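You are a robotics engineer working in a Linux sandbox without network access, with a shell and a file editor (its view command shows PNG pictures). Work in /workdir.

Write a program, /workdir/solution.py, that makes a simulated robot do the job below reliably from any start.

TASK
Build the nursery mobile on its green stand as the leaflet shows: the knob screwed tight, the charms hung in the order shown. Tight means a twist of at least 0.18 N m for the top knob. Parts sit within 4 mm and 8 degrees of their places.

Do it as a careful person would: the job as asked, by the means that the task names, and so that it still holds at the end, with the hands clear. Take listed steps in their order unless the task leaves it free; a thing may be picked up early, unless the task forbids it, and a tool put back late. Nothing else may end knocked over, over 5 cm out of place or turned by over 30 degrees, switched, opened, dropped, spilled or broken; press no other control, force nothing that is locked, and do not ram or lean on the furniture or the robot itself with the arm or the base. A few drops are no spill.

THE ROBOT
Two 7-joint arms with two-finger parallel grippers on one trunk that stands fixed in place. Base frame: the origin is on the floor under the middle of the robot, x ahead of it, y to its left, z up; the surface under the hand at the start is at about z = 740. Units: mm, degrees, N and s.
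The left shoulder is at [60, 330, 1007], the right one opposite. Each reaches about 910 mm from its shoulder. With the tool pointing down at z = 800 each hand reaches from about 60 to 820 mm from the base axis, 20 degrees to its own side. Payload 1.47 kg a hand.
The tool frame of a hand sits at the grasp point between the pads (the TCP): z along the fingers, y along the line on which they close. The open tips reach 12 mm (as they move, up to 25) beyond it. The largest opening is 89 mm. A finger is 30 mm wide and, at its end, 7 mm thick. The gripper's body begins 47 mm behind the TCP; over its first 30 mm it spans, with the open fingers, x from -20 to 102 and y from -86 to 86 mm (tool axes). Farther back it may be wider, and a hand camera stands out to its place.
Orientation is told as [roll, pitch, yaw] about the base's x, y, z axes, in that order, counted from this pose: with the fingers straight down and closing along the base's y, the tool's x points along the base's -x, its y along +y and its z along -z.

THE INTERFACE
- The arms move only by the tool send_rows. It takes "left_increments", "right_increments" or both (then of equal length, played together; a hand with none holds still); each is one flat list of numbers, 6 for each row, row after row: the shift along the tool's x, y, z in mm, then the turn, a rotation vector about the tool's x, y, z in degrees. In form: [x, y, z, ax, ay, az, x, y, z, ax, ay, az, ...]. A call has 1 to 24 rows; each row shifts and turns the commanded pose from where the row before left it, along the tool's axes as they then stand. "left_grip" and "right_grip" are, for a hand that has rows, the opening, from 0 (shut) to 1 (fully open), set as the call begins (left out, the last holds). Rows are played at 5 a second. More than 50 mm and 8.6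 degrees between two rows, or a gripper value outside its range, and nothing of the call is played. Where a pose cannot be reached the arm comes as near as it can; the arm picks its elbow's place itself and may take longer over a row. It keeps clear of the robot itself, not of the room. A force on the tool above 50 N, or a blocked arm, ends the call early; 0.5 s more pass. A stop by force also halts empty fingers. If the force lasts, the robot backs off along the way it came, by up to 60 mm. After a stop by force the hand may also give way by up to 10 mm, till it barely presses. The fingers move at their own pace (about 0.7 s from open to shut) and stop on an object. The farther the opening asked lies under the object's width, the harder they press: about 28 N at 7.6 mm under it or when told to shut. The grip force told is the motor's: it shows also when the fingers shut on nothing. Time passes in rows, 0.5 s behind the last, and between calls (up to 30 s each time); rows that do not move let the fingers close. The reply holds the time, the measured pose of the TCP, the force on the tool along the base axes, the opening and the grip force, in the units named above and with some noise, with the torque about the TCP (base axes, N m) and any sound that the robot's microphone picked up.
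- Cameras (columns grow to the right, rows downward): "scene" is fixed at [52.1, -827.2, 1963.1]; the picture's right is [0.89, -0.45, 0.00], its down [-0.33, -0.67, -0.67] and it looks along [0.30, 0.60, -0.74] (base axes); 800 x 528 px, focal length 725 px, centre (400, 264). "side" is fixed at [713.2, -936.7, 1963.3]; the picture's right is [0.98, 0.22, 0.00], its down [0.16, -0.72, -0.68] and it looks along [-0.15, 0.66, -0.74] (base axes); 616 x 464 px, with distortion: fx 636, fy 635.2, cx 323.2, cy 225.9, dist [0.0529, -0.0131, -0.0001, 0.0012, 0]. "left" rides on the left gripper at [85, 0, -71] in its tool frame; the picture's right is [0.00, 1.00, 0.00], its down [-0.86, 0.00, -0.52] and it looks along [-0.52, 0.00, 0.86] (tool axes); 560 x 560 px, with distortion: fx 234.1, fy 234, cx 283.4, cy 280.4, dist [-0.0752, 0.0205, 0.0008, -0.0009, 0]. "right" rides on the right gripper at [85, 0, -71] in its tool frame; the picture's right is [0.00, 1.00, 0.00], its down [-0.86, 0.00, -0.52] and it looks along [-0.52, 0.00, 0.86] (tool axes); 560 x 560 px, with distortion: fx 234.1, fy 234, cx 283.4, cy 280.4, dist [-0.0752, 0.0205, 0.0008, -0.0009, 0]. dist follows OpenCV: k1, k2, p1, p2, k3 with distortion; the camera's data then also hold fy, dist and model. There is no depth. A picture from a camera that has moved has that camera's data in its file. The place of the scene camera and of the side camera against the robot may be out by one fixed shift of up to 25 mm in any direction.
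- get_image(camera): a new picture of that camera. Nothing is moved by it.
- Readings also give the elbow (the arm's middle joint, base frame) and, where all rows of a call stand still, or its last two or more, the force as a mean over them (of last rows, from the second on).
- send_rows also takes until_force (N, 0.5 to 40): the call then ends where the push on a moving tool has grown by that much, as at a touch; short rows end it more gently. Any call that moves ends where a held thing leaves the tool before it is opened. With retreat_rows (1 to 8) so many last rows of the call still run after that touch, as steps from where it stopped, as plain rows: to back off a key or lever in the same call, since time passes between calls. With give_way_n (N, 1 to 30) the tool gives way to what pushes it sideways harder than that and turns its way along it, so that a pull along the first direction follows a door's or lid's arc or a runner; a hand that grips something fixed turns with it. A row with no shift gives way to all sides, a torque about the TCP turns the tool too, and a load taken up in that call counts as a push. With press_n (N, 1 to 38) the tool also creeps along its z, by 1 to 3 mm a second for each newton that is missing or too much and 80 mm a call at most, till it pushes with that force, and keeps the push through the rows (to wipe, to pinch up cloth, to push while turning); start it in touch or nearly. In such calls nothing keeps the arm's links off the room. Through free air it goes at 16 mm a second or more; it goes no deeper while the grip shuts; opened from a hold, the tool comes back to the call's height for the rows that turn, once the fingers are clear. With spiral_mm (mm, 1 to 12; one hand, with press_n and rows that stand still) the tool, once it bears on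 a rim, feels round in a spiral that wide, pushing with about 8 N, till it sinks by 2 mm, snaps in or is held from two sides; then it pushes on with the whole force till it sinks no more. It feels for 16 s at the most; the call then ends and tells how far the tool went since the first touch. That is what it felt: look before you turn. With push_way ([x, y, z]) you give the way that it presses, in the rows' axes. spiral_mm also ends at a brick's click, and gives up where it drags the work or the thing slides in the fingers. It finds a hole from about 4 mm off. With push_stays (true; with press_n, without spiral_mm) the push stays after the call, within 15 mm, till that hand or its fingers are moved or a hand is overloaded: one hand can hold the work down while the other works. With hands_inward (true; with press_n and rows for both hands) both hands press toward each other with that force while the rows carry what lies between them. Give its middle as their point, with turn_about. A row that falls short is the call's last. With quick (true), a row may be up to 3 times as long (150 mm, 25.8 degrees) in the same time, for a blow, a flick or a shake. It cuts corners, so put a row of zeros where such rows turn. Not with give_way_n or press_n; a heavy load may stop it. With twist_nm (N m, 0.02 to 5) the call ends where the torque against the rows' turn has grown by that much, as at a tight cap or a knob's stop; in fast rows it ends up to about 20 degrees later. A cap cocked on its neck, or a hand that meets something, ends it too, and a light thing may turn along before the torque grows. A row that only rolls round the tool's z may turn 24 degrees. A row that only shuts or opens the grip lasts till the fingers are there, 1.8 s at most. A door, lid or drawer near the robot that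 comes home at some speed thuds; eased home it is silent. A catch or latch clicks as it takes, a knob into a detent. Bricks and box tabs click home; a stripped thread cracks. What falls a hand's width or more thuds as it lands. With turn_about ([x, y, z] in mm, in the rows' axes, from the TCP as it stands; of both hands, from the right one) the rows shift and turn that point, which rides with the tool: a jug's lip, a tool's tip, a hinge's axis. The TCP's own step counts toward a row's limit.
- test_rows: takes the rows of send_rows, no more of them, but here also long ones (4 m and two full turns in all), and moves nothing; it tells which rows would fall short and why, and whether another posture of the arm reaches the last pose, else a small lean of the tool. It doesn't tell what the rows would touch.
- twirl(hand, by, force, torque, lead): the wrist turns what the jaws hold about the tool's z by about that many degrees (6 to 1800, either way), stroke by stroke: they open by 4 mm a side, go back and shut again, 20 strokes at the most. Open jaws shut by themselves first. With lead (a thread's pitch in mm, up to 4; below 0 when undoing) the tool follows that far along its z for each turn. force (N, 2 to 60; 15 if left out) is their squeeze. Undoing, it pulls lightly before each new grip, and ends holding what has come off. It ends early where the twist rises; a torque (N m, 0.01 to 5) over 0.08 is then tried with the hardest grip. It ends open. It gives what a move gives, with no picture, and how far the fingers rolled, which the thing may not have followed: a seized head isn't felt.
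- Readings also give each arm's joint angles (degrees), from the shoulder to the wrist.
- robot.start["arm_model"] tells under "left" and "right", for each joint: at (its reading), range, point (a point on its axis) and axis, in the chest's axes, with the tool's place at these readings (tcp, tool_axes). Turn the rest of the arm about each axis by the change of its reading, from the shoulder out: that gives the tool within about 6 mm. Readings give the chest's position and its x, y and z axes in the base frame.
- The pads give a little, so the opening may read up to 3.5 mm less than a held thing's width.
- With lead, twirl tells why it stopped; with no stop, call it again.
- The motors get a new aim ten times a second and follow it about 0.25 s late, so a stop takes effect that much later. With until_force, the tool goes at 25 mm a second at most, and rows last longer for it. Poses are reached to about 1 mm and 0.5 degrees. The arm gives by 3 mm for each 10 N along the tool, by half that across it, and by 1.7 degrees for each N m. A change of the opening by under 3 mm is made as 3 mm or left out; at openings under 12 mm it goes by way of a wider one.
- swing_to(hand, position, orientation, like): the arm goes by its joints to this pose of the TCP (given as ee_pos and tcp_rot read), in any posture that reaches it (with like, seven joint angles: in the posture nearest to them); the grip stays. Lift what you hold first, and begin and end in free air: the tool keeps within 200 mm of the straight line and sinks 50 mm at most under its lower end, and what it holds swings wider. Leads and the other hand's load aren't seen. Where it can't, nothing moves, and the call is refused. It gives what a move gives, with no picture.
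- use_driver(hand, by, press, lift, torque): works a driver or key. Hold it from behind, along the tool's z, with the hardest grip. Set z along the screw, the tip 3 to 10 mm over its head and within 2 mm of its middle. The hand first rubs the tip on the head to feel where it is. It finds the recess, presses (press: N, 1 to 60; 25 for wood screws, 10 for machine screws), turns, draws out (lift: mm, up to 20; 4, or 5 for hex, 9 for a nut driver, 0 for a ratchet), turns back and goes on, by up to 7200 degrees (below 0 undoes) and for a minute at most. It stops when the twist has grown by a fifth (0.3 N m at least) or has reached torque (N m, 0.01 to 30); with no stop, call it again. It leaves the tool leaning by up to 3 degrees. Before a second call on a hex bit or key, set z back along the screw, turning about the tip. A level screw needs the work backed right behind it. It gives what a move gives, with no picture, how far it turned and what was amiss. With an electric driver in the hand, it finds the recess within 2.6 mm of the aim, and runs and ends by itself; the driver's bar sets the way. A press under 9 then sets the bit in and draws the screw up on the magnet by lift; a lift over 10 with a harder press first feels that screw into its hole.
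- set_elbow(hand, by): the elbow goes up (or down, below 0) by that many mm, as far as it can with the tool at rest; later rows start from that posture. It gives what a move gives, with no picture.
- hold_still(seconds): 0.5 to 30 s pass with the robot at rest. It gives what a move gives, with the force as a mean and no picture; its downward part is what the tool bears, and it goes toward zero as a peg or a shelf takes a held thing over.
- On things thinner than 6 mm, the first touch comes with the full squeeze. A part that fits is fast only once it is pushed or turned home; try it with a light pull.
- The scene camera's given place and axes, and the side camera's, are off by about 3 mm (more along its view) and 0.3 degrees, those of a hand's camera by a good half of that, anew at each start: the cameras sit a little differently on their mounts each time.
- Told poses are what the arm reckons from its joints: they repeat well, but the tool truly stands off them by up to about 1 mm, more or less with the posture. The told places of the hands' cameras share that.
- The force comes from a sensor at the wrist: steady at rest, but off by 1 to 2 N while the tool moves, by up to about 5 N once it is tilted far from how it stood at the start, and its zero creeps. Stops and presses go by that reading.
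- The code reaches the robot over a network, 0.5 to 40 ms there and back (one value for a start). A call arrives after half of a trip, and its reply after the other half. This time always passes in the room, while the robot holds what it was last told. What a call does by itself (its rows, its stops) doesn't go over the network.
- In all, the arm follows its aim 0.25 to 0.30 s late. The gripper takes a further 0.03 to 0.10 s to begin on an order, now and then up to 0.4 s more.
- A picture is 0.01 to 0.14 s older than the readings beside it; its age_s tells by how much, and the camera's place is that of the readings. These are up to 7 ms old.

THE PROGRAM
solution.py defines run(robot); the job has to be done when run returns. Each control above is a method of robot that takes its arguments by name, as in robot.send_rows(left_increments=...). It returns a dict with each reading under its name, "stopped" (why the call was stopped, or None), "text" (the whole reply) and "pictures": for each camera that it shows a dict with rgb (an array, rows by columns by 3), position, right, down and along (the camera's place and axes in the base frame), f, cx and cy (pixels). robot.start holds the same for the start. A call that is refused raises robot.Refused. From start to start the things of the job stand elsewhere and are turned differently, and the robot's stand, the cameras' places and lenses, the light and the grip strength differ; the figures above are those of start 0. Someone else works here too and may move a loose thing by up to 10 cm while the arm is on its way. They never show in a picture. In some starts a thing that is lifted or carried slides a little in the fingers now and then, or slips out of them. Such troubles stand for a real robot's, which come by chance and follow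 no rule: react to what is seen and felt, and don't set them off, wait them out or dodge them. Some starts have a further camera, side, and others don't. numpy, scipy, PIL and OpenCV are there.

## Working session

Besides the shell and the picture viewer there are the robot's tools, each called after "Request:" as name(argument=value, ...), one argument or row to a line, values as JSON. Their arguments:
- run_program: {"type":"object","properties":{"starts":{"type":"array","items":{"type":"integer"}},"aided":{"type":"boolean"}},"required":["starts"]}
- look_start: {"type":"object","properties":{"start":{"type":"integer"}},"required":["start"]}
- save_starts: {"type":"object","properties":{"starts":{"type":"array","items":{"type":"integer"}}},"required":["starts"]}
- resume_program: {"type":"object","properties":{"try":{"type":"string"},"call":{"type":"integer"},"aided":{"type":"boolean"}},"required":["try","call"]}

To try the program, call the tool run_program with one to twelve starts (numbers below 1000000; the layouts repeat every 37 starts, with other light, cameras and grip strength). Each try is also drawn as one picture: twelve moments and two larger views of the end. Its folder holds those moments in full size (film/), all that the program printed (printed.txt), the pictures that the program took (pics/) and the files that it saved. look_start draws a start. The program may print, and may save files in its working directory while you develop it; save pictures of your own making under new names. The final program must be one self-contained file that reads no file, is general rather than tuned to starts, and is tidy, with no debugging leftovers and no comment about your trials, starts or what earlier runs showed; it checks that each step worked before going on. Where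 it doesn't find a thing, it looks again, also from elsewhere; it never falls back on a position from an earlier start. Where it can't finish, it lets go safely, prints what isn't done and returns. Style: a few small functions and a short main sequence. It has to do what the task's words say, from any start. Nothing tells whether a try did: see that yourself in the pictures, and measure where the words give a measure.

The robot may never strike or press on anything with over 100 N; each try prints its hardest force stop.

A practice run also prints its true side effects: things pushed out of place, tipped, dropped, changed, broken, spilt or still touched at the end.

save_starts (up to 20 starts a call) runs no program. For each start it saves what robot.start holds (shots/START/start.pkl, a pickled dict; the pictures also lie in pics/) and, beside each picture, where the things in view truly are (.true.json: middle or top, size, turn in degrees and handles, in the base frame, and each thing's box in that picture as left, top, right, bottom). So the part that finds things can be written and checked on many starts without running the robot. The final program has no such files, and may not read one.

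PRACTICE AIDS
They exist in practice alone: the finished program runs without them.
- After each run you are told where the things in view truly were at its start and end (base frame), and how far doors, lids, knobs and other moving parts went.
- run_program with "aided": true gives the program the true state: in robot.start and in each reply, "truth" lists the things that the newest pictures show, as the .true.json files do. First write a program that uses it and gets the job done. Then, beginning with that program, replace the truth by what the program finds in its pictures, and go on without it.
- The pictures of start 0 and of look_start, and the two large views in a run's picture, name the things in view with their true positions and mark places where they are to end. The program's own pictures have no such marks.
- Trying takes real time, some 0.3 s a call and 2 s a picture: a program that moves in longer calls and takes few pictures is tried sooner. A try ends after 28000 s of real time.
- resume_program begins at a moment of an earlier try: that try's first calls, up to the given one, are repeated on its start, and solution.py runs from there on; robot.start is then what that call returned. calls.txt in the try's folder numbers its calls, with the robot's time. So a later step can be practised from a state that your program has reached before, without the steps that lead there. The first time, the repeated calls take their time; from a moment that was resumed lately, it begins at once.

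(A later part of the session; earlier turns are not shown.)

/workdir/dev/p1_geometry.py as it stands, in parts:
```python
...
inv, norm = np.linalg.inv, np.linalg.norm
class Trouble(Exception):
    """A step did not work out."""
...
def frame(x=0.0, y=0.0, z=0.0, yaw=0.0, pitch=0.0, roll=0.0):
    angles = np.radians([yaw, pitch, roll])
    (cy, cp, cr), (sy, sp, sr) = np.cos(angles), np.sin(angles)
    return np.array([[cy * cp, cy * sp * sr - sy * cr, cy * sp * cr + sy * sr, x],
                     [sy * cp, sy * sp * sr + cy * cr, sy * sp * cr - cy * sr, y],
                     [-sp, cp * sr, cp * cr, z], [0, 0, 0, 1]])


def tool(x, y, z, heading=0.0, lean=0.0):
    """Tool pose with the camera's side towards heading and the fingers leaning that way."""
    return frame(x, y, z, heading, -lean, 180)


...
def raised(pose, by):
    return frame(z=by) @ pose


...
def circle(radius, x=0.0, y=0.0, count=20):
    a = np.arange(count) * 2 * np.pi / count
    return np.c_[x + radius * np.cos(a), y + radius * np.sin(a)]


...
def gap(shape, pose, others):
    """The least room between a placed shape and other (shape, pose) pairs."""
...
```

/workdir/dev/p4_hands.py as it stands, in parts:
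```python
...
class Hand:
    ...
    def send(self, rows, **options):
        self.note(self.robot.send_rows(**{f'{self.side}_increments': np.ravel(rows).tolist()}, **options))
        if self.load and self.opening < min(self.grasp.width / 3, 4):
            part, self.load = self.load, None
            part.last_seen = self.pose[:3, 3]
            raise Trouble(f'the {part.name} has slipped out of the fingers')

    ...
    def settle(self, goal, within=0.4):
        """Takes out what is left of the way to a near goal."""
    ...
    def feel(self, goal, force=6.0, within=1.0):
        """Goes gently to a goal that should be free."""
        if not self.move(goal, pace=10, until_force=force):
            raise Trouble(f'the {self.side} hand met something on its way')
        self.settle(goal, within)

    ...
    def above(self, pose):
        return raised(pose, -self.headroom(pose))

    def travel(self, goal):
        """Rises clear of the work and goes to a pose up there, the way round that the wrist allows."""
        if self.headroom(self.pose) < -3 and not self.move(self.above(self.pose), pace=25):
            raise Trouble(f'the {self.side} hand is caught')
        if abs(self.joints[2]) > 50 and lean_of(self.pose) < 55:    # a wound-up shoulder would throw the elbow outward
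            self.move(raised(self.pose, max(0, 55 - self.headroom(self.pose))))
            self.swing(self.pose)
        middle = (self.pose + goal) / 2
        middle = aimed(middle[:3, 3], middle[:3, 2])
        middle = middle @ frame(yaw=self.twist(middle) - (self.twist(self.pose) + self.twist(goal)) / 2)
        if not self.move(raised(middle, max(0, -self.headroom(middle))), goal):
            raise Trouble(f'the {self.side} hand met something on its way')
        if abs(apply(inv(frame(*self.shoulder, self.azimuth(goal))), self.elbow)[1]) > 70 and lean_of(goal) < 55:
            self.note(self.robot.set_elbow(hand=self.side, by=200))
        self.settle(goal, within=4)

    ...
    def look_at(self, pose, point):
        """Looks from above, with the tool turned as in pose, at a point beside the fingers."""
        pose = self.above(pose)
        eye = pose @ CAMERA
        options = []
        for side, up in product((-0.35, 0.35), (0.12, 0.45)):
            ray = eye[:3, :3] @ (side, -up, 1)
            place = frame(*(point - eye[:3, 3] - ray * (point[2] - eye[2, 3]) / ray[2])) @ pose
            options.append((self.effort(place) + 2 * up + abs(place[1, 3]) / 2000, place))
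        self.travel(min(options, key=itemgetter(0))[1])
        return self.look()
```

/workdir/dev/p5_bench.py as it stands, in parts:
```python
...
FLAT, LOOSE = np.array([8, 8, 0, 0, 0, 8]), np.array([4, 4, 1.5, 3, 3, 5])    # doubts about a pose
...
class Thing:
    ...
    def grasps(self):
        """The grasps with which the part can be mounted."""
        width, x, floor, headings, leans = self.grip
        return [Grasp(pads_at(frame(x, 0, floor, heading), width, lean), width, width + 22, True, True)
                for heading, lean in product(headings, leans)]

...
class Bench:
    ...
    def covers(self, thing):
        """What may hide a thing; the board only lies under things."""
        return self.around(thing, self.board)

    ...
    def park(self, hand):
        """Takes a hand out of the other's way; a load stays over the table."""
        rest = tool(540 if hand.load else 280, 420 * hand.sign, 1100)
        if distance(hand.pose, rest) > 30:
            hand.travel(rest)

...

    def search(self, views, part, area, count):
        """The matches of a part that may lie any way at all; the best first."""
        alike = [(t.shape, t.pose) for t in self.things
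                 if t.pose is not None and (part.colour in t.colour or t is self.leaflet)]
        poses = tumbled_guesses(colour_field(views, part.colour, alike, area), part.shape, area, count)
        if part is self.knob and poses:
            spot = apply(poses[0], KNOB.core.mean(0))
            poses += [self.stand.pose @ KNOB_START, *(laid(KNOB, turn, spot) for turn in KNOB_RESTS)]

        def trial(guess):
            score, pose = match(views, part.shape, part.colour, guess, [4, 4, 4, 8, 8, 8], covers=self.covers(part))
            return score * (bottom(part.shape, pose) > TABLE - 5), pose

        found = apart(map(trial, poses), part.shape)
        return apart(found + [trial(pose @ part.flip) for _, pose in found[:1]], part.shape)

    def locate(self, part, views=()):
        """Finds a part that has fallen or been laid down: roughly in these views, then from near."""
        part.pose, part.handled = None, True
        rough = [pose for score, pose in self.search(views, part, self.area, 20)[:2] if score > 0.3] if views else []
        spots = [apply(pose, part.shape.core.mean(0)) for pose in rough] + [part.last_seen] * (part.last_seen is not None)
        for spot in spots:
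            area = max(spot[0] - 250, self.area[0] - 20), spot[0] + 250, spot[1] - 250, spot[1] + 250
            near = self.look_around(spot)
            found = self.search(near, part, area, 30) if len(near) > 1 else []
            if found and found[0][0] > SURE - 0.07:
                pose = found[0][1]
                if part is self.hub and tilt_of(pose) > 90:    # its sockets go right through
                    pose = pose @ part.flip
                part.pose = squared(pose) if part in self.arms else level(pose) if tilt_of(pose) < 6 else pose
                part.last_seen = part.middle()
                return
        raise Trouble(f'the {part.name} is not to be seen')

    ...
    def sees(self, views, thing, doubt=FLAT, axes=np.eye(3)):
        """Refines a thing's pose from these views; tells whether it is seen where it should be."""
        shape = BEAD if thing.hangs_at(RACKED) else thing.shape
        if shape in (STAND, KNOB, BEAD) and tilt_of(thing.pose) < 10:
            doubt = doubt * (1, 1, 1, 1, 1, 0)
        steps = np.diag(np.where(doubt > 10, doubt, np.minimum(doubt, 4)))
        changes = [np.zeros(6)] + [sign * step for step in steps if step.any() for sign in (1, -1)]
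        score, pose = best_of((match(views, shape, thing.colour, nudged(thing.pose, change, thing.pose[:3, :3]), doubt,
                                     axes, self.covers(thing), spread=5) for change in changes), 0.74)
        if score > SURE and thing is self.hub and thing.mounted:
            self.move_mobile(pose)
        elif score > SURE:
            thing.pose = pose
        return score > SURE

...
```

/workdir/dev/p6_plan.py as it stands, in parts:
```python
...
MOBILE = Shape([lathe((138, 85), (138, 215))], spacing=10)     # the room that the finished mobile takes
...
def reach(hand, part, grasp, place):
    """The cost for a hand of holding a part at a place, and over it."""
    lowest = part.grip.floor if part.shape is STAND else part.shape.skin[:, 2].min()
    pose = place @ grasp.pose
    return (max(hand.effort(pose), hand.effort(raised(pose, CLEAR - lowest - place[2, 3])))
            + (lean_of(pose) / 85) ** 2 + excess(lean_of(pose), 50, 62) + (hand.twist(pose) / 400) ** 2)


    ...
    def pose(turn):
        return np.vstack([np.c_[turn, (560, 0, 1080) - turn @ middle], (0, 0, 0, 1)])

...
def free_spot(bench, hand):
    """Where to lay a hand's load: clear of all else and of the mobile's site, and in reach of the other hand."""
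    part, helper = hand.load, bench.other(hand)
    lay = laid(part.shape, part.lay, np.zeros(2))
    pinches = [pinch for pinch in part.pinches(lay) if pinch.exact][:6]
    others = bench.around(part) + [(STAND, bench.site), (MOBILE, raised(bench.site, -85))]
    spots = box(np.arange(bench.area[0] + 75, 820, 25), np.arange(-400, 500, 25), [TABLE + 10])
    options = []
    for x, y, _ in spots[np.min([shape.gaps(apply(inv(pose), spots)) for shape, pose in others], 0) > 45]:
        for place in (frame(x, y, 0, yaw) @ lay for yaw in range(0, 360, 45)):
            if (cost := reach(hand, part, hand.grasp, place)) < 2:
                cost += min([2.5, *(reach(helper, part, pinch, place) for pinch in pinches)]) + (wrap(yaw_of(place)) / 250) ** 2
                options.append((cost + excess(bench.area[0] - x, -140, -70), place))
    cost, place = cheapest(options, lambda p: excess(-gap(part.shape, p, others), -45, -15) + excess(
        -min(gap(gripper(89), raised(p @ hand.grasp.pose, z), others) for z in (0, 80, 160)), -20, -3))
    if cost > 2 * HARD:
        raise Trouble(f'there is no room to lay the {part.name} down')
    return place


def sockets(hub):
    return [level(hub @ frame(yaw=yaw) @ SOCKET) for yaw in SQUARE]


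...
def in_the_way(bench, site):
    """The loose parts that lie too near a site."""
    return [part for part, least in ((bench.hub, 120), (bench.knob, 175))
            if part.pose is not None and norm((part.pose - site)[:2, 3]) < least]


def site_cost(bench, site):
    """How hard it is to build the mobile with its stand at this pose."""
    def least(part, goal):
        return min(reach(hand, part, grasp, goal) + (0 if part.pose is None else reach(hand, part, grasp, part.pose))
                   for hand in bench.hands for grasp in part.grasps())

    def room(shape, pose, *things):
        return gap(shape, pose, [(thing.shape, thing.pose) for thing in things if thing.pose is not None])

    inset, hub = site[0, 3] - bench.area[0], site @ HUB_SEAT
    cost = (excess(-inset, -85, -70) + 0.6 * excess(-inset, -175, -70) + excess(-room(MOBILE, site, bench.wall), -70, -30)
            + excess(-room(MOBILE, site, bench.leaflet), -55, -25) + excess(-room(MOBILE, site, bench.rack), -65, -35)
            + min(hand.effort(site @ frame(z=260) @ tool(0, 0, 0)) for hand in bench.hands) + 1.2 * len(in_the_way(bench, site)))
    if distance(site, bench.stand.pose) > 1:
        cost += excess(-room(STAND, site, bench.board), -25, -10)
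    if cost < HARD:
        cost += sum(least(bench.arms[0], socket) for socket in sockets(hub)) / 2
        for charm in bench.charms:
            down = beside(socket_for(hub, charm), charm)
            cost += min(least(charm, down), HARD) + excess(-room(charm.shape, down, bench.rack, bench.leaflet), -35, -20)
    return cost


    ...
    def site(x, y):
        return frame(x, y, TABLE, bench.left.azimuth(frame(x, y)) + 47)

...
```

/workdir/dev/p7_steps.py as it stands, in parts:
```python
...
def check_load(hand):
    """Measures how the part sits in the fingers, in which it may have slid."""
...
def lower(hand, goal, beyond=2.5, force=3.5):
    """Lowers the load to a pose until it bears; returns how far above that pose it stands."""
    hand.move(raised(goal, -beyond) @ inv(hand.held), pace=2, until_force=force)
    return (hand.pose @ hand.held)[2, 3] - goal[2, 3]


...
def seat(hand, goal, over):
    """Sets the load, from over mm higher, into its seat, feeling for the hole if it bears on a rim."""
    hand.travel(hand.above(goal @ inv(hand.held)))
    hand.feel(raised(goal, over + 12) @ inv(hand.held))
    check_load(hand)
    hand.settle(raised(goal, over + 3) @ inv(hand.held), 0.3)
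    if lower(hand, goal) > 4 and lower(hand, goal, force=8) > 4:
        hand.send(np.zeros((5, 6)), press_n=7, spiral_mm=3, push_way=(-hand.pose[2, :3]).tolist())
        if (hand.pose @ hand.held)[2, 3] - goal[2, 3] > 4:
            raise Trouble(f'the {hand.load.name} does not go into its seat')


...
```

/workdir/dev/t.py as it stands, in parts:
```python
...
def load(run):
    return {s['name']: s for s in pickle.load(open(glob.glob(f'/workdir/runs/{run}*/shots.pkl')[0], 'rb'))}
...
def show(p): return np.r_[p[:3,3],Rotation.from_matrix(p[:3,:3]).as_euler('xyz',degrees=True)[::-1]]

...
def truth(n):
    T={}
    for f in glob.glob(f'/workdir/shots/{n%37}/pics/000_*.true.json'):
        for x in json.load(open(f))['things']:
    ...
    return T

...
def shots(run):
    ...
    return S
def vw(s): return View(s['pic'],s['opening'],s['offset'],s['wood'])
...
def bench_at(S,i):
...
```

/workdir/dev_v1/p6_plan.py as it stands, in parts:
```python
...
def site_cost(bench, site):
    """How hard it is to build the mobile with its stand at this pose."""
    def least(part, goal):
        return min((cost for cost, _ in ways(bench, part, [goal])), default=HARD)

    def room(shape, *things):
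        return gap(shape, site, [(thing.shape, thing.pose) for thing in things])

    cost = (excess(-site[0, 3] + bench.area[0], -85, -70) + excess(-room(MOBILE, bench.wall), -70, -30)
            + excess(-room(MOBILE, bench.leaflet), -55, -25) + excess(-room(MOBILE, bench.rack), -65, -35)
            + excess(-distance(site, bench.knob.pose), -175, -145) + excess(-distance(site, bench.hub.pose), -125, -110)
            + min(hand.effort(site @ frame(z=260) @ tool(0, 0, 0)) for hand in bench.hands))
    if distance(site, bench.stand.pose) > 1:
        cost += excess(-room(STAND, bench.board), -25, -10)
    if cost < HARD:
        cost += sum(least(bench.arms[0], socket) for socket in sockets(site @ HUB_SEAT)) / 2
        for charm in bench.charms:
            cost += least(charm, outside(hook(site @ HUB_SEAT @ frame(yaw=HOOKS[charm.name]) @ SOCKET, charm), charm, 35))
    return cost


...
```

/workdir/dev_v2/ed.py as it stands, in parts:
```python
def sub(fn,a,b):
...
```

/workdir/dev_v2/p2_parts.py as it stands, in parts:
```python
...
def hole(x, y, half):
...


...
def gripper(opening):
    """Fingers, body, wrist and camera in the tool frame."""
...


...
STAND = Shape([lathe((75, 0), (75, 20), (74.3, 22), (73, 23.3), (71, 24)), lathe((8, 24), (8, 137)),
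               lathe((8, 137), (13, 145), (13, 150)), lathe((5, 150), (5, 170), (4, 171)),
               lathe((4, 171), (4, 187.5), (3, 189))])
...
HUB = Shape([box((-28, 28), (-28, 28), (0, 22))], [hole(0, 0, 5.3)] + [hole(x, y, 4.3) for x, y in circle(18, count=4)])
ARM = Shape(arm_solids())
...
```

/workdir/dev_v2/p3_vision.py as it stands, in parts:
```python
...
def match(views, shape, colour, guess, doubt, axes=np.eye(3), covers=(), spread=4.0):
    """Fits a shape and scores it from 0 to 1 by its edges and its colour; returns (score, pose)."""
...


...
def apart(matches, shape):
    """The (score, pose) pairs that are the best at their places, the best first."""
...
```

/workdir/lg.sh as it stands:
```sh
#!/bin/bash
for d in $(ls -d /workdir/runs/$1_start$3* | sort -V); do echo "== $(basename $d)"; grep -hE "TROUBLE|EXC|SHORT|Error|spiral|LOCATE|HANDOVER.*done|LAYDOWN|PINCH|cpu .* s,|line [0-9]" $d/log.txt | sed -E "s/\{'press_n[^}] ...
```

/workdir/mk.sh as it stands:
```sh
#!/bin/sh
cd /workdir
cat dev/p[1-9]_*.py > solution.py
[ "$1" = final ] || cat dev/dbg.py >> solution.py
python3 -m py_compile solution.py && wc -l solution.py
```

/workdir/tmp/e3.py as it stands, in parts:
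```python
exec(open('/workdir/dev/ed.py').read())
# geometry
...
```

```bash
cd /workdir && ls shots | wc -l && python3 - <<'E'
exec(open('/workdir/dev/t.py').read())
T=truth(17)
for k,v in T.items(): print(k,[(x['centre'],x.get('turn_deg',x.get('turn'))) for x in v][:2], list(v[0].keys()))
E
grep -h "stock\| site" runs/021_start54/log.txt | head -2; cat tmp/pl.py | head -40; cat dev/ed.py
```

```text
37
mobile stand [([615.0, 27.0, 835.0], None)] ['name', 'centre', 'size', 'yaw', 'tilt', 'foot_top_z', 'box']
mobile hub [([541.0, 384.0, 751.0], None)] ['name', 'centre', 'size', 'yaw', 'tilt', 'foot_top_z', 'box']
mobile arm [([693.0, 508.0, 766.0], None), ([693.0, 458.0, 766.0], None)] ['name', 'centre', 'size', 'yaw', 'tilt', 'foot_top_z']
star charm [([587.0, -270.0, 828.0], None)] ['name', 'centre', 'size', 'yaw', 'tilt', 'foot_top_z', 'box']
cloud charm [([626.0, -143.0, 832.0], None)] ['name', 'centre', 'size', 'yaw', 'tilt', 'foot_top_z', 'box']
moon charm [([567.0, -332.0, 827.0], None)] ['name', 'centre', 'size', 'yaw', 'tilt', 'foot_top_z', 'box']
heart charm [([606.0, -206.0, 827.0], None)] ['name', 'centre', 'size', 'yaw', 'tilt', 'foot_top_z', 'box']
top knob [([795.0, 143.0, 756.0], None)] ['name', 'centre', 'size', 'yaw', 'tilt', 'foot_top_z', 'box']
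parts board [([694.0, 433.0, 755.0], None)] ['name', 'centre', 'size', 'yaw', 'tilt', 'foot_top_z', 'box']
end knob [([560.0, -676.0, 761.0], None)] ['name', 'centre', 'size', 'yaw', 'tilt', 'foot_top_z', 'box']
knob rest [([560.0, -710.0, 747.0], None)] ['name', 'centre', 'size', 'yaw', 'tilt', 'foot_top_z', 'box']
nursery mobile leaflet [([953.0, 330.0, 873.0], None)] ['name', 'centre', 'size', 'yaw', 'tilt', 'foot_top_z', 'box']
  30.3 c22  stock stand [616  28 740  -3] hub [542 385 740  33] arm [637 408 770  -1] arm [639 510 770   0] arm [639 459 770   0] arm [637 359 770  -1] knob [797 149 740  -1] heart [ 606 -205  865  -17] moon [ 567 -331  865  -17] cloud [ 626 -142  865  -17] star [ 587 -268  865  -17] leaflet [862 335 740  -5] rack [ 597 -237  865  -17] board [695 433 740  -1] wall [  0 680 740   0]
  30.3 c22  site [600.  100.  740.   23.9] cost 1.1 front 455.0
exec(open('/workdir/dev/t.py').read())
ST=pickle.load(open('tmp/stock.pkl','rb'))
class R: pass
ims=[]
for n,(poses,area) in ST.items():
    t0=time.time()
    r=R(); r.start=pickle.load(open(f'shots/{n}/start.pkl','rb'))
    b=Bench(r); b.area=area
    for t,p in zip([b.stand,b.hub,b.knob,*b.arms,*b.charms,b.leaflet,b.rack,b.board,b.wall],poses): t.pose=p
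    here=frame(*b.stand.pose[:3,3],b.left.azimuth(b.stand.pose)+47)
    s=choose_site(b)
    im=np.full((260,180,3),255,np.uint8)
    def px(p): return np.c_[(p[:,0]-280)/4.0,(620-p[:,1])/4.0].astype(np.int32)
    def dr(shape,pose,c):
        for so in shape.solids: cv2.polylines(im,[cv2.convexHull(px(apply(pose,so)))],True,c)
    for t in b.things: dr(t.shape,t.pose,(0,0,0))
    cv2.line(im,(int((area[0]-280)/4),0),(int((area[0]-280)/4),260),(150,150,150))
    dr(STAND,s,(255,0,0))
    for so in sockets(s@HUB_SEAT): dr(ARM,so,(255,0,0))
    cv2.putText(im,'%d %.1f>%.1f'%(n,site_cost(b,here),site_cost(b,s)),(2,255),0,0.45,(0,0,255),1); ims.append(im)
    print(n,'%.0f mm %.1fs'%(distance(s,here),time.time()-t0),*[p.name for p in in_the_way(b,s)],end='; ')
sheet(ims,9)
def sub(fn,a,b):
    fn='/workdir/dev/'+fn
    import glob; fn=glob.glob(fn+'*')[0]
    s=open(fn).read(); assert s.count(a)==1,(fn,a,s.count(a)); open(fn,'w').write(s.replace(a,b))
```

```bash
cd /workdir && rm -rf dev_v3 && cp -r dev dev_v3 && cat > tmp/e4.py <<'E'
exec(open('/workdir/dev/ed.py').read())
sub('p5',"for change in changes), 0.74)","for change in changes), 0.88)")
sub('p7','''    """Sets the load, from over mm higher, into its seat, feeling for the hole if it bears on a rim."""
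    hand.travel(hand.above(goal @ inv(hand.held)))
    hand.feel(raised(goal, over + 12) @ inv(hand.held))
    check_load(hand)
    hand.settle(raised(goal, over + 3) @ inv(hand.held), 0.3)
    if lower(hand, goal) > 4 and lower(hand, goal, force=8) > 4:
        hand.send(np.zeros((5, 6)), press_n=7, spiral_mm=3, push_way=(-hand.pose[2, :3]).tolist())
        if (hand.pose @ hand.held)[2, 3] - goal[2, 3] > 4:
            raise Trouble(f'the {hand.load.name} does not go into its seat')
''','''    """Sets the load, from over mm higher, into its seat; it is pushed only once it has found the hole."""
    hand.travel(hand.above(goal @ inv(hand.held)))
    for place in (goal @ frame(*shift) for shift in [(0, 0), *circle(1.5, count=6)]):
        hand.feel(raised(place, over + 12) @ inv(hand.held))
        check_load(hand)
        hand.settle(raised(place, over + 3) @ inv(hand.held), 0.3)
        if (height := lower(hand, place)) < max(over - 1.2, 4):
            break
    else:
        raise Trouble(f'the {hand.load.name} does not find its seat')
    if height > 4 and lower(hand, place, force=8) > 4:
        hand.send(np.zeros((5, 6)), press_n=7, spiral_mm=3, push_way=(-hand.pose[2, :3]).tolist())
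        if (hand.pose @ hand.held)[2, 3] - goal[2, 3] > 4:
            raise Trouble(f'the {hand.load.name} does not go into its seat')
''')
sub('p5','''    def search(self, views, part, area, count):
        """The matches of a part that may lie any way at all; the best first."""''','''    def search(self, views, part, area, count, hints=()):
        """The matches of a part that may lie any way at all; the best first."""''')
sub('p5',"found = apart(map(trial, poses), part.shape)","found = apart(map(trial, [*poses, *hints]), part.shape)")
sub('p5',"found = self.search(near, part, area, 30) if","found = self.search(near, part, area, 30, rough) if")
sub('p6','''    """The loose parts that lie too near a site."""
    return [part for part, least in ((bench.hub, 120), (bench.knob, 175))
            if part.pose is not None and norm((part.pose - site)[:2, 3]) < least]
''','''    """The loose parts that lie too near a site, or that no hand could get at with the work standing there."""
    def free(part, work):
        return any(reach(hand, part, grasp, part.pose) < 2
                   and all(gap(gripper(grasp.opening), raised(part.pose @ grasp.pose, z), [(work, site)]) > 5 for z in (10, 70, 130))
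                   for hand, grasp in product(bench.hands, part.grasps()))

    return [part for part, work, least in ((bench.hub, STAND, 120), (bench.knob, MOBILE, 175))
            if part.pose is not None and (norm((part.pose - site)[:2, 3]) < least or not free(part, work))]
''')
sub('p6',''' for hand in bench.hands) + 1.2 * len(in_the_way(bench, site)))''',''' for hand in bench.hands))''')
sub('p6','''        cost += sum(least(bench.arms[0], socket) for socket in sockets(hub)) / 2
''','''        cost += 1.2 * len(in_the_way(bench, site)) + sum(least(bench.arms[0], socket) for socket in sockets(hub)) / 2
''')
sub('p6',"[(STAND, bench.site), (MOBILE, raised(bench.site, -85))]","[(MOBILE, bench.site), (MOBILE, raised(bench.site, -85))]")
sub('p4',"def travel(self, goal):","def travel(self, goal, within=4):")
sub('p4',"self.settle(goal, within=4)","self.settle(goal, within)")
sub('p4',"self.travel(min(options, key=itemgetter(0))[1])","self.travel(min(options, key=itemgetter(0))[1], within=40)")
sub('p5',"rest = tool(540 if hand.load else 280, 420 * hand.sign, 1100)","rest = tool(540, 420 * hand.sign, 1100) if hand.load else tool(330, 450 * hand.sign, 1100)")
E
python3 tmp/e4.py && cat > tmp/m5.py <<'E'
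exec(open('/workdir/dev/t.py').read())
for run,i in (('021_start51',40),('021_start56',42)):
    S=shots(run); b=bench_at(S,i); v=vw(S[i]); v.near.append((ARM,v.tool@S[i]['held']))
    t0=time.time(); print(show(b.hub.pose)); ok=b.sees([v],b.hub,LOOSE); print(ok,show(b.hub.pose),match([v],HUB,'white',b.hub.pose,np.zeros(6),covers=b.covers(b.hub))[0],time.time()-t0)
E
python3 tmp/m5.py
```

```text
[539.86 -21.88 890.     9.38   0.     0.  ]
True [541.   -20.99 890.46  10.21  -2.2    1.39] 0.9014778325123153 0.4101135730743408
[547.7  -70.94 890.    14.38  -0.     0.  ]
True [548.16 -72.82 890.85  14.18  -0.89   0.74] 0.9282296650717703 0.3877553939819336
```

```bash
cd /workdir && ./mk.sh
```

```text
1645 solution.py
```

Request:
run_program(
  starts=[58,59,60,61,62,63,64,65],
)

```text
start 58: the program ran to its end; ended at 672 s after 386 calls; force stops 0; side effects: none; picture: runs/022_start58/film.png
truly, at the start (base frame, mm): mobile stand middle [580.0, 30.0, 835.0], turned -131.0 degrees; mobile hub middle [639.0, 223.0, 751.0], turned 63.0 degrees; mobile arm middle [627.0, 455.0, 766.0], turned 3.0 degrees; mobile arm middle [630.0, 405.0, 766.0], turned 3.0 degrees; mobile arm middle [632.0, 355.0, 766.0], turned 3.0 degrees; mobile arm middle [635.0, 305.0, 766.0], turned 3.0 degrees; star charm middle [670.0, -268.0, 828.0], turned -78.0 degrees; cloud charm middle [643.0, -139.0, 832.0], turned -78.0 degrees; moon charm middle [683.0, -332.0, 827.0], turned -78.0 degrees; heart charm middle [656.0, -203.0, 827.0], turned -78.0 degrees; top knob middle [485.0, 377.0, 756.0], turned 83.0 degrees; charm stand middle [653.0, -237.0, 804.0], turned -168.0 degrees; parts board middle [632.0, 380.0, 755.0], turned -87.0 degrees
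truly, at the end (base frame, mm): mobile stand middle [498.0, 92.0, 835.0], turned -130.0 degrees; mobile hub middle [498.0, 91.0, 901.0], turned -68.0 degrees; mobile arm middle [567.0, 119.0, 906.0], turned 22.0 degrees; mobile arm middle [470.0, 160.0, 906.0], turned 112.0 degrees; mobile arm middle [428.0, 63.0, 906.0], turned -158.0 degrees; mobile arm middle [526.0, 22.0, 906.0], turned -68.0 degrees; star charm middle [670.0, -268.0, 828.0], turned -78.0 degrees; cloud charm middle [643.0, -139.0, 832.0], turned -78.0 degrees; moon charm middle [683.0, -332.0, 827.0], turned -78.0 degrees; heart charm middle [656.0, -203.0, 827.0], turned -78.0 degrees; top knob middle [434.0, 278.0, 757.0], turned 151.0 degrees; end knob middle [510.0, -676.0, 761.0], turned 28.0 degrees
the stand is not where it should be
the hub does not go into its seat
the left hand met something on its way
the left hand met something on its way
the left hand met something on its way
the left hand met something on its way
the arm has slipped out of the fingers
the knob has slipped out of the fingers
not done: the knob is not in its place
not done: the heart is not in its place
not done: the moon is not in its place
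not done: the cloud is not in its place
not done: the star is not in its place
not done: the knob is not tight

start 59: the program ran to its end; ended at 699 s after 354 calls; force stops 0; side effects: none; picture: runs/022_start59/film.png
truly, at the start (base frame, mm): mobile stand middle [612.0, -19.0, 835.0], turned -106.0 degrees; mobile hub middle [613.0, 174.0, 751.0], turned 15.0 degrees; mobile arm middle [640.0, 407.0, 766.0], turned 2.0 degrees; mobile arm middle [642.0, 357.0, 766.0], turned 2.0 degrees; mobile arm middle [643.0, 307.0, 766.0], turned 2.0 degrees; mobile arm middle [645.0, 257.0, 766.0], turned 2.0 degrees; star charm middle [691.0, -336.0, 828.0], turned -115.0 degrees; cloud charm middle [746.0, -217.0, 832.0], turned -115.0 degrees; moon charm middle [663.0, -396.0, 827.0], turned -115.0 degrees; heart charm middle [719.0, -277.0, 827.0], turned -115.0 degrees; top knob middle [516.0, 160.0, 756.0], turned -124.0 degrees; charm stand middle [696.0, -302.0, 804.0], turned 155.0 degrees
truly, at the end (base frame, mm): mobile stand middle [613.0, -22.0, 835.0], turned -108.0 degrees; mobile hub middle [613.0, -22.0, 901.0], turned 12.0 degrees; mobile arm middle [597.0, 51.0, 908.0], turned 102.0 degrees; mobile arm middle [686.0, -5.0, 908.0], turned 13.0 degrees; mobile arm middle [540.0, -38.0, 908.0], turned -167.0 degrees; mobile arm middle [630.0, -95.0, 908.0], turned -77.0 degrees; star charm middle [640.0, -137.0, 883.0], turned -79.0 degrees; cloud charm middle [730.0, 6.0, 887.0], turned -77.0 degrees; moon charm middle [586.0, 98.0, 882.0], turned -77.0 degrees; heart charm middle [495.0, -49.0, 882.0], turned -76.0 degrees; top knob middle [613.0, -22.0, 935.0], turned -97.0 degrees

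start 60: the program ran to its end; ended at 869 s after 427 calls; force stops 0; side effects: none; picture: runs/022_start60/film.png
truly, at the start (base frame, mm): mobile stand middle [541.0, -54.0, 835.0], turned -140.0 degrees; mobile hub middle [584.0, 125.0, 751.0], turned -110.0 degrees; mobile arm middle [584.0, 395.0, 766.0], turned -12.0 degrees; mobile arm middle [574.0, 346.0, 766.0], turned -12.0 degrees; mobile arm middle [563.0, 297.0, 766.0], turned -12.0 degrees; mobile arm middle [553.0, 248.0, 766.0], turned -12.0 degrees; star charm middle [622.0, -392.0, 828.0], turned -89.0 degrees; cloud charm middle [620.0, -260.0, 832.0], turned -89.0 degrees; moon charm middle [623.0, -457.0, 827.0], turned -89.0 degrees; heart charm middle [621.0, -326.0, 827.0], turned -89.0 degrees; top knob middle [703.0, -35.0, 756.0], turned -135.0 degrees; end knob middle [510.0, -776.0, 761.0], turned 28.0 degrees; parts board middle [570.0, 321.0, 755.0], turned -102.0 degrees; knob rest middle [510.0, -810.0, 747.0], turned -90.0 degrees; ribbon rod middle [625.0, -809.0, 766.0], turned 90.0 degrees
truly, at the end (base frame, mm): mobile stand middle [540.0, -55.0, 835.0], turned -141.0 degrees; mobile hub middle [540.0, -55.0, 901.0], turned -169.0 degrees; mobile arm middle [526.0, 18.0, 908.0], turned 101.0 degrees; mobile arm middle [613.0, -40.0, 908.0], turned 12.0 degrees; mobile arm middle [467.0, -69.0, 908.0], turned -169.0 degrees; mobile arm middle [554.0, -128.0, 908.0], turned -79.0 degrees; star charm middle [564.0, -173.0, 883.0], turned -79.0 degrees; cloud charm middle [658.0, -30.0, 887.0], turned -79.0 degrees; moon charm middle [516.0, 66.0, 882.0], turned -79.0 degrees; heart charm middle [422.0, -77.0, 882.0], turned -78.0 degrees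; top knob middle [540.0, -55.0, 935.0], turned -151.0 degrees; parts board middle [570.0, 321.0, 755.0], turned -102.0 degrees; charm stand middle [611.0, -359.0, 804.0], turned -179.0 degrees
the knob is not where it should be

start 61: the program ran to its end; ended at 824 s after 421 calls; force stops 0; side effects: none; picture: runs/022_start61/film.png
truly, at the start (base frame, mm): mobile stand middle [656.0, 77.0, 835.0], turned 3.0 degrees; mobile hub middle [617.0, 274.0, 751.0], turned 74.0 degrees; mobile arm middle [705.0, 516.0, 766.0], turned -2.0 degrees; mobile arm middle [703.0, 466.0, 766.0], turned -2.0 degrees; mobile arm middle [701.0, 416.0, 766.0], turned -2.0 degrees; mobile arm middle [699.0, 366.0, 766.0], turned -2.0 degrees; star charm middle [569.0, -283.0, 828.0], turned -94.0 degrees; cloud charm middle [577.0, -151.0, 832.0], turned -94.0 degrees; moon charm middle [564.0, -348.0, 827.0], turned -94.0 degrees; heart charm middle [573.0, -217.0, 827.0], turned -94.0 degrees; top knob middle [539.0, 475.0, 756.0], turned -138.0 degrees; charm stand middle [561.0, -249.0, 804.0], turned 176.0 degrees
truly, at the end (base frame, mm): mobile stand middle [619.0, 80.0, 835.0], turned 0.0 degrees; mobile hub middle [620.0, 80.0, 901.0], turned 22.0 degrees; mobile arm middle [591.0, 149.0, 908.0], turned 113.0 degrees; mobile arm middle [688.0, 110.0, 908.0], turned 24.0 degrees; mobile arm middle [551.0, 52.0, 908.0], turned -157.0 degrees; mobile arm middle [648.0, 11.0, 908.0], turned -68.0 degrees; star charm middle [665.0, -30.0, 883.0], turned -68.0 degrees; cloud charm middle [730.0, 128.0, 887.0], turned -67.0 degrees; moon charm middle [573.0, 192.0, 882.0], turned -67.0 degrees; heart charm middle [508.0, 33.0, 882.0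], turned -67.0 degrees; top knob middle [619.0, 80.0, 935.0], turned -124.0 degrees
the stand is not where it should be

start 62: the program ran to its end; ended at 733 s after 401 calls; force stops 0; side effects: none; picture: runs/022_start62/film.png
truly, at the start (base frame, mm): mobile stand middle [742.0, 8.0, 835.0], turned -35.0 degrees; mobile hub middle [501.0, 221.0, 751.0], turned -173.0 degrees; mobile arm middle [641.0, 345.0, 766.0], turned 5.0 degrees; mobile arm middle [645.0, 295.0, 766.0], turned 5.0 degrees; mobile arm middle [650.0, 245.0, 766.0], turned 5.0 degrees; mobile arm middle [654.0, 196.0, 766.0], turned 5.0 degrees; star charm middle [728.0, -299.0, 828.0], turned -96.0 degrees; cloud charm middle [742.0, -168.0, 832.0], turned -96.0 degrees; moon charm middle [721.0, -365.0, 827.0], turned -96.0 degrees; heart charm middle [735.0, -234.0, 827.0], turned -96.0 degrees; top knob middle [592.0, 470.0, 756.0], turned -160.0 degrees; end knob middle [560.0, -726.0, 761.0], turned 28.0 degrees; parts board middle [649.0, 270.0, 755.0], turned -85.0 degrees; knob rest middle [560.0, -760.0, 747.0], turned -90.0 degrees
truly, at the end (base frame, mm): mobile stand middle [580.0, 1.0, 835.0], turned -35.0 degrees; mobile hub middle [580.0, 1.0, 901.0], turned 105.0 degrees; mobile arm middle [561.0, 73.0, 908.0], turned 106.0 degrees; mobile arm middle [653.0, 20.0, 908.0], turned 15.0 degrees; mobile arm middle [508.0, -18.0, 908.0], turned -165.0 degrees; mobile arm middle [601.0, -71.0, 908.0], turned -74.0 degrees; star charm middle [613.0, -114.0, 883.0], turned -74.0 degrees; cloud charm middle [697.0, 33.0, 887.0], turned -75.0 degrees; moon charm middle [547.0, 119.0, 882.0], turned -74.0 degrees; heart charm middle [464.0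, -29.0, 882.0], turned -74.0 degrees; top knob middle [580.0, 1.0, 935.0], turned -154.0 degrees

start 63: the program ran to its end; ended at 573 s after 331 calls; force stops 0; side effects: none; picture: runs/022_start63/film.png
truly, at the start (base frame, mm): mobile stand middle [657.0, 85.0, 835.0], turned -4.0 degrees; mobile hub middle [621.0, 274.0, 751.0], turned -83.0 degrees; mobile arm middle [547.0, 524.0, 766.0], turned 3.0 degrees; mobile arm middle [550.0, 474.0, 766.0], turned 3.0 degrees; mobile arm middle [553.0, 424.0, 766.0], turned 3.0 degrees; mobile arm middle [556.0, 374.0, 766.0], turned 3.0 degrees; star charm middle [587.0, -199.0, 828.0], turned -112.0 degrees; cloud charm middle [637.0, -77.0, 832.0], turned -112.0 degrees; moon charm middle [562.0, -259.0, 827.0], turned -112.0 degrees; heart charm middle [612.0, -138.0, 827.0], turned -112.0 degrees; top knob middle [487.0, 257.0, 756.0], turned 80.0 degrees; parts board middle [553.0, 449.0, 755.0], turned -87.0 degrees; charm stand middle [590.0, -164.0, 804.0], turned 158.0 degrees
truly, at the end (base frame, mm): mobile stand middle [646.0, 139.0, 835.0], turned -3.0 degrees; mobile hub middle [646.0, 139.0, 901.0], turned -151.0 degrees; mobile arm middle [610.0, 204.0, 906.0], turned 119.0 degrees; mobile arm middle [711.0, 175.0, 906.0], turned 29.0 degrees; mobile arm middle [581.0, 102.0, 906.0], turned -151.0 degrees; mobile arm middle [683.0, 74.0, 906.0], turned -61.0 degrees; star charm middle [587.0, -199.0, 828.0], turned -112.0 degrees; cloud charm middle [637.0, -77.0, 832.0], turned -112.0 degrees; moon charm middle [562.0, -259.0, 827.0], turned -112.0 degrees; heart charm middle [612.0, -138.0, 827.0], turned -112.0 degrees; top knob middle [487.0, 257.0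, 756.0], turned 80.0 degrees; parts board middle [553.0, 449.0, 755.0], turned -87.0 degrees; end knob middle [510.0, -626.0, 761.0], turned 28.0 degrees; knob rest middle [510.0, -660.0, 747.0], turned -90.0 degrees
the knob is not where it should be
the knob is not where it should be
the knob is not where it should be
the knob is not where it should be
the knob is not where it should be
the knob is not where it should be
the knob is not where it should be
the knob is not where it should be
not done: the knob is not in its place
not done: the heart is not in its place
not done: the moon is not in its place
not done: the cloud is not in its place
not done: the star is not in its place
not done: the knob is not tight

start 64: the program ran to its end; ended at 777 s after 399 calls; force stops 0; side effects: none; picture: runs/022_start64/film.png
truly, at the start (base frame, mm): mobile stand middle [482.0, 79.0, 835.0], turned 156.0 degrees; mobile hub middle [639.0, 91.0, 751.0], turned -7.0 degrees; mobile arm middle [679.0, 389.0, 766.0], turned -14.0 degrees; mobile arm middle [666.0, 340.0, 766.0], turned -14.0 degrees; mobile arm middle [654.0, 292.0, 766.0], turned -14.0 degrees; mobile arm middle [642.0, 243.0, 766.0], turned -14.0 degrees; star charm middle [550.0, -323.0, 828.0], turned -101.0 degrees; cloud charm middle [575.0, -193.0, 832.0], turned -101.0 degrees; moon charm middle [538.0, -387.0, 827.0], turned -101.0 degrees; heart charm middle [563.0, -258.0, 827.0], turned -101.0 degrees; top knob middle [421.0, 337.0, 756.0], turned 147.0 degrees; charm stand middle [547.0, -288.0, 804.0], turned 169.0 degrees; parts board middle [662.0, 316.0, 755.0], turned -104.0 degrees
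truly, at the end (base frame, mm): mobile stand middle [482.0, 80.0, 835.0], turned 156.0 degrees; mobile hub middle [482.0, 79.0, 901.0], turned -75.0 degrees; mobile arm middle [554.0, 99.0, 908.0], turned 15.0 degrees; mobile arm middle [462.0, 151.0, 908.0], turned 106.0 degrees; mobile arm middle [502.0, 7.0, 908.0], turned -74.0 degrees; mobile arm middle [409.0, 60.0, 908.0], turned -166.0 degrees; star charm middle [514.0, -34.0, 883.0], turned -74.0 degrees; cloud charm middle [597.0, 110.0, 887.0], turned -75.0 degrees; moon charm middle [449.0, 196.0, 882.0], turned -75.0 degrees; heart charm middle [364.0, 49.0, 882.0], turned -74.0 degrees; top knob middle [482.0, 80.0, 935.0], turned 161.0 degrees; charm stand middle [547.0, -288.0, 804.0], turned 169.0 degrees
the knob is not where it should be

start 65: the program ran to its end; ended at 722 s after 400 calls; force stops 0; side effects: none; picture: runs/022_start65/film.png
truly, at the start (base frame, mm): mobile stand middle [536.0, -104.0, 835.0], turned 26.0 degrees; mobile hub middle [427.0, 60.0, 751.0], turned 99.0 degrees; mobile arm middle [625.0, 278.0, 766.0], turned 1.0 degrees; mobile arm middle [626.0, 228.0, 766.0], turned 1.0 degrees; mobile arm middle [627.0, 178.0, 766.0], turned 1.0 degrees; mobile arm middle [628.0, 128.0, 766.0], turned 1.0 degrees; star charm middle [570.0, -392.0, 828.0], turned -58.0 degrees; cloud charm middle [501.0, -279.0, 832.0], turned -58.0 degrees; moon charm middle [605.0, -447.0, 827.0], turned -58.0 degrees; heart charm middle [536.0, -335.0, 827.0], turned -58.0 degrees; top knob middle [606.0, 48.0, 756.0], turned 158.0 degrees; parts board middle [628.0, 203.0, 755.0], turned -89.0 degrees; charm stand middle [545.0, -369.0, 804.0], turned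 -148.0 degrees; nursery mobile leaflet middle [845.0, 212.0, 873.0], turned -94.0 degrees
truly, at the end (base frame, mm): mobile stand middle [439.0, -57.0, 835.0], turned 19.0 degrees; mobile hub middle [440.0, -58.0, 901.0], turned -9.0 degrees; mobile arm middle [452.0, 16.0, 908.0], turned 81.0 degrees; mobile arm middle [513.0, -70.0, 908.0], turned -9.0 degrees; mobile arm middle [366.0, -46.0, 908.0], turned 171.0 degrees; mobile arm middle [427.0, -131.0, 909.0], turned -100.0 degrees; star charm middle [419.0, -175.0, 883.0], turned -99.0 degrees; cloud charm middle [558.0, -76.0, 887.0], turned -99.0 degrees; moon charm middle [459.0, 61.0, 882.0], turned -99.0 degrees; heart charm middle [320.0, -38.0, 882.0], turned -99.0 degrees; top knob middle [439.0, -58.0, 935.0], turned -163.0 degrees; charm stand middle [545.0, -369.0, 804.0], turned -148.0 degrees
```

```bash
cd /workdir && ./lg.sh 022 8
```

```text
== 022_start58
c28 TROUBLE #9 ('the stand is not where it should be',) ['fetch', 'take', 'pick', 'sight'] 
c78 send_rows left spiral [497.1 94.8 924. ] F [-0.2, -1.8, 5.8] w 56.0 the left tool went since the first touch: [-0.9, 3.7, -5.1]
c78 TROUBLE #19 ('the hub does not go into its seat',) ['fit_hub', 'seat'] 
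c99 TROUBLE #26 ('the left hand met something on its way',) ['fit_hub', 'seat', 'feel'] 
c123 TROUBLE #33 ('the left hand met something on its way',) ['fit_hub', 'seat', 'feel'] 
c143 TROUBLE #40 ('the left hand met something on its way',) ['fit_hub', 'seat', 'feel'] 
c165 TROUBLE #47 ('the left hand met something on its way',) ['fit_hub', 'seat', 'feel'] 
c248 TROUBLE #63 ('the arm has slipped out of the fingers',) ['pick', 'feel', 'move', 'send'] 
== 022_start59
c175 send_rows left spiral [596.2 36.5 926.6] F [6.8, -3.1, 5.3] w 12.0 the left tool went since the first touch: [-1.1, 1.4, -6.3]
c354 cpu 43 s, 64 pictures
== 022_start60
c28 TROUBLE #9 ('the knob is not where it should be',) ['set_stand', 'take', 'pick', 'sight'] 
c51 LOCATE #17 knob [703.2 -34. 741.9 -0.7 0. 0. ]
c64 LAYDOWN knob [475. 175. 740. -45. 0. 0.]
c82 LOCATE #22 knob [474.4 174.1 738.3 8.4 0. 0. ]
c427 cpu 98 s, 78 pictures
== 022_start61
c38 TROUBLE #10 ('the stand is not where it should be',) ['fit_hub', 'sight'] 
c53 LAYDOWN hub [555. 325. 740. 45. 0. 0.]
c68 LOCATE #20 hub [556.4 324.6 741.2 44.9 0. 0. ]
c421 cpu 76 s, 80 pictures
== 022_start62
c401 cpu 38 s, 68 pictures
== 022_start63
c199 TROUBLE #37 ('the knob is not where it should be',) ['fetch', 'take', 'pick', 'sight'] 
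c217 TROUBLE #44 ('the knob is not where it should be',) ['fetch', 'take', 'pick', 'sight'] 
c235 TROUBLE #51 ('the knob is not where it should be',) ['fetch', 'take', 'pick', 'sight'] 
c253 TROUBLE #58 ('the knob is not where it should be',) ['fetch', 'take', 'pick', 'sight'] 
c274 TROUBLE #65 ('the knob is not where it should be',) ['fetch', 'take', 'pick', 'sight'] 
c292 TROUBLE #72 ('the knob is not where it should be',) ['fetch', 'take', 'pick', 'sight'] 
c310 TROUBLE #79 ('the knob is not where it should be',) ['fetch', 'take', 'pick', 'sight'] 
c330 TROUBLE #86 ('the knob is not where it should be',) ['fetch', 'take', 'pick', 'sight'] 
== 022_start64
c80 send_rows left spiral [424.3 61.1 925.9] F [0.4, 0.1, 1.1] w 12.0 since the first touch: [-1.5, 0.0, -18.2]
c185 TROUBLE #34 ('the knob is not where it should be',) ['fetch', 'take', 'pick', 'sight'] 
c212 LOCATE #44 knob [442.2 418.7 738.4 -1.3 0. 0. ]
c399 cpu 65 s, 75 pictures
== 022_start65
c400 cpu 42 s, 68 pictures
```

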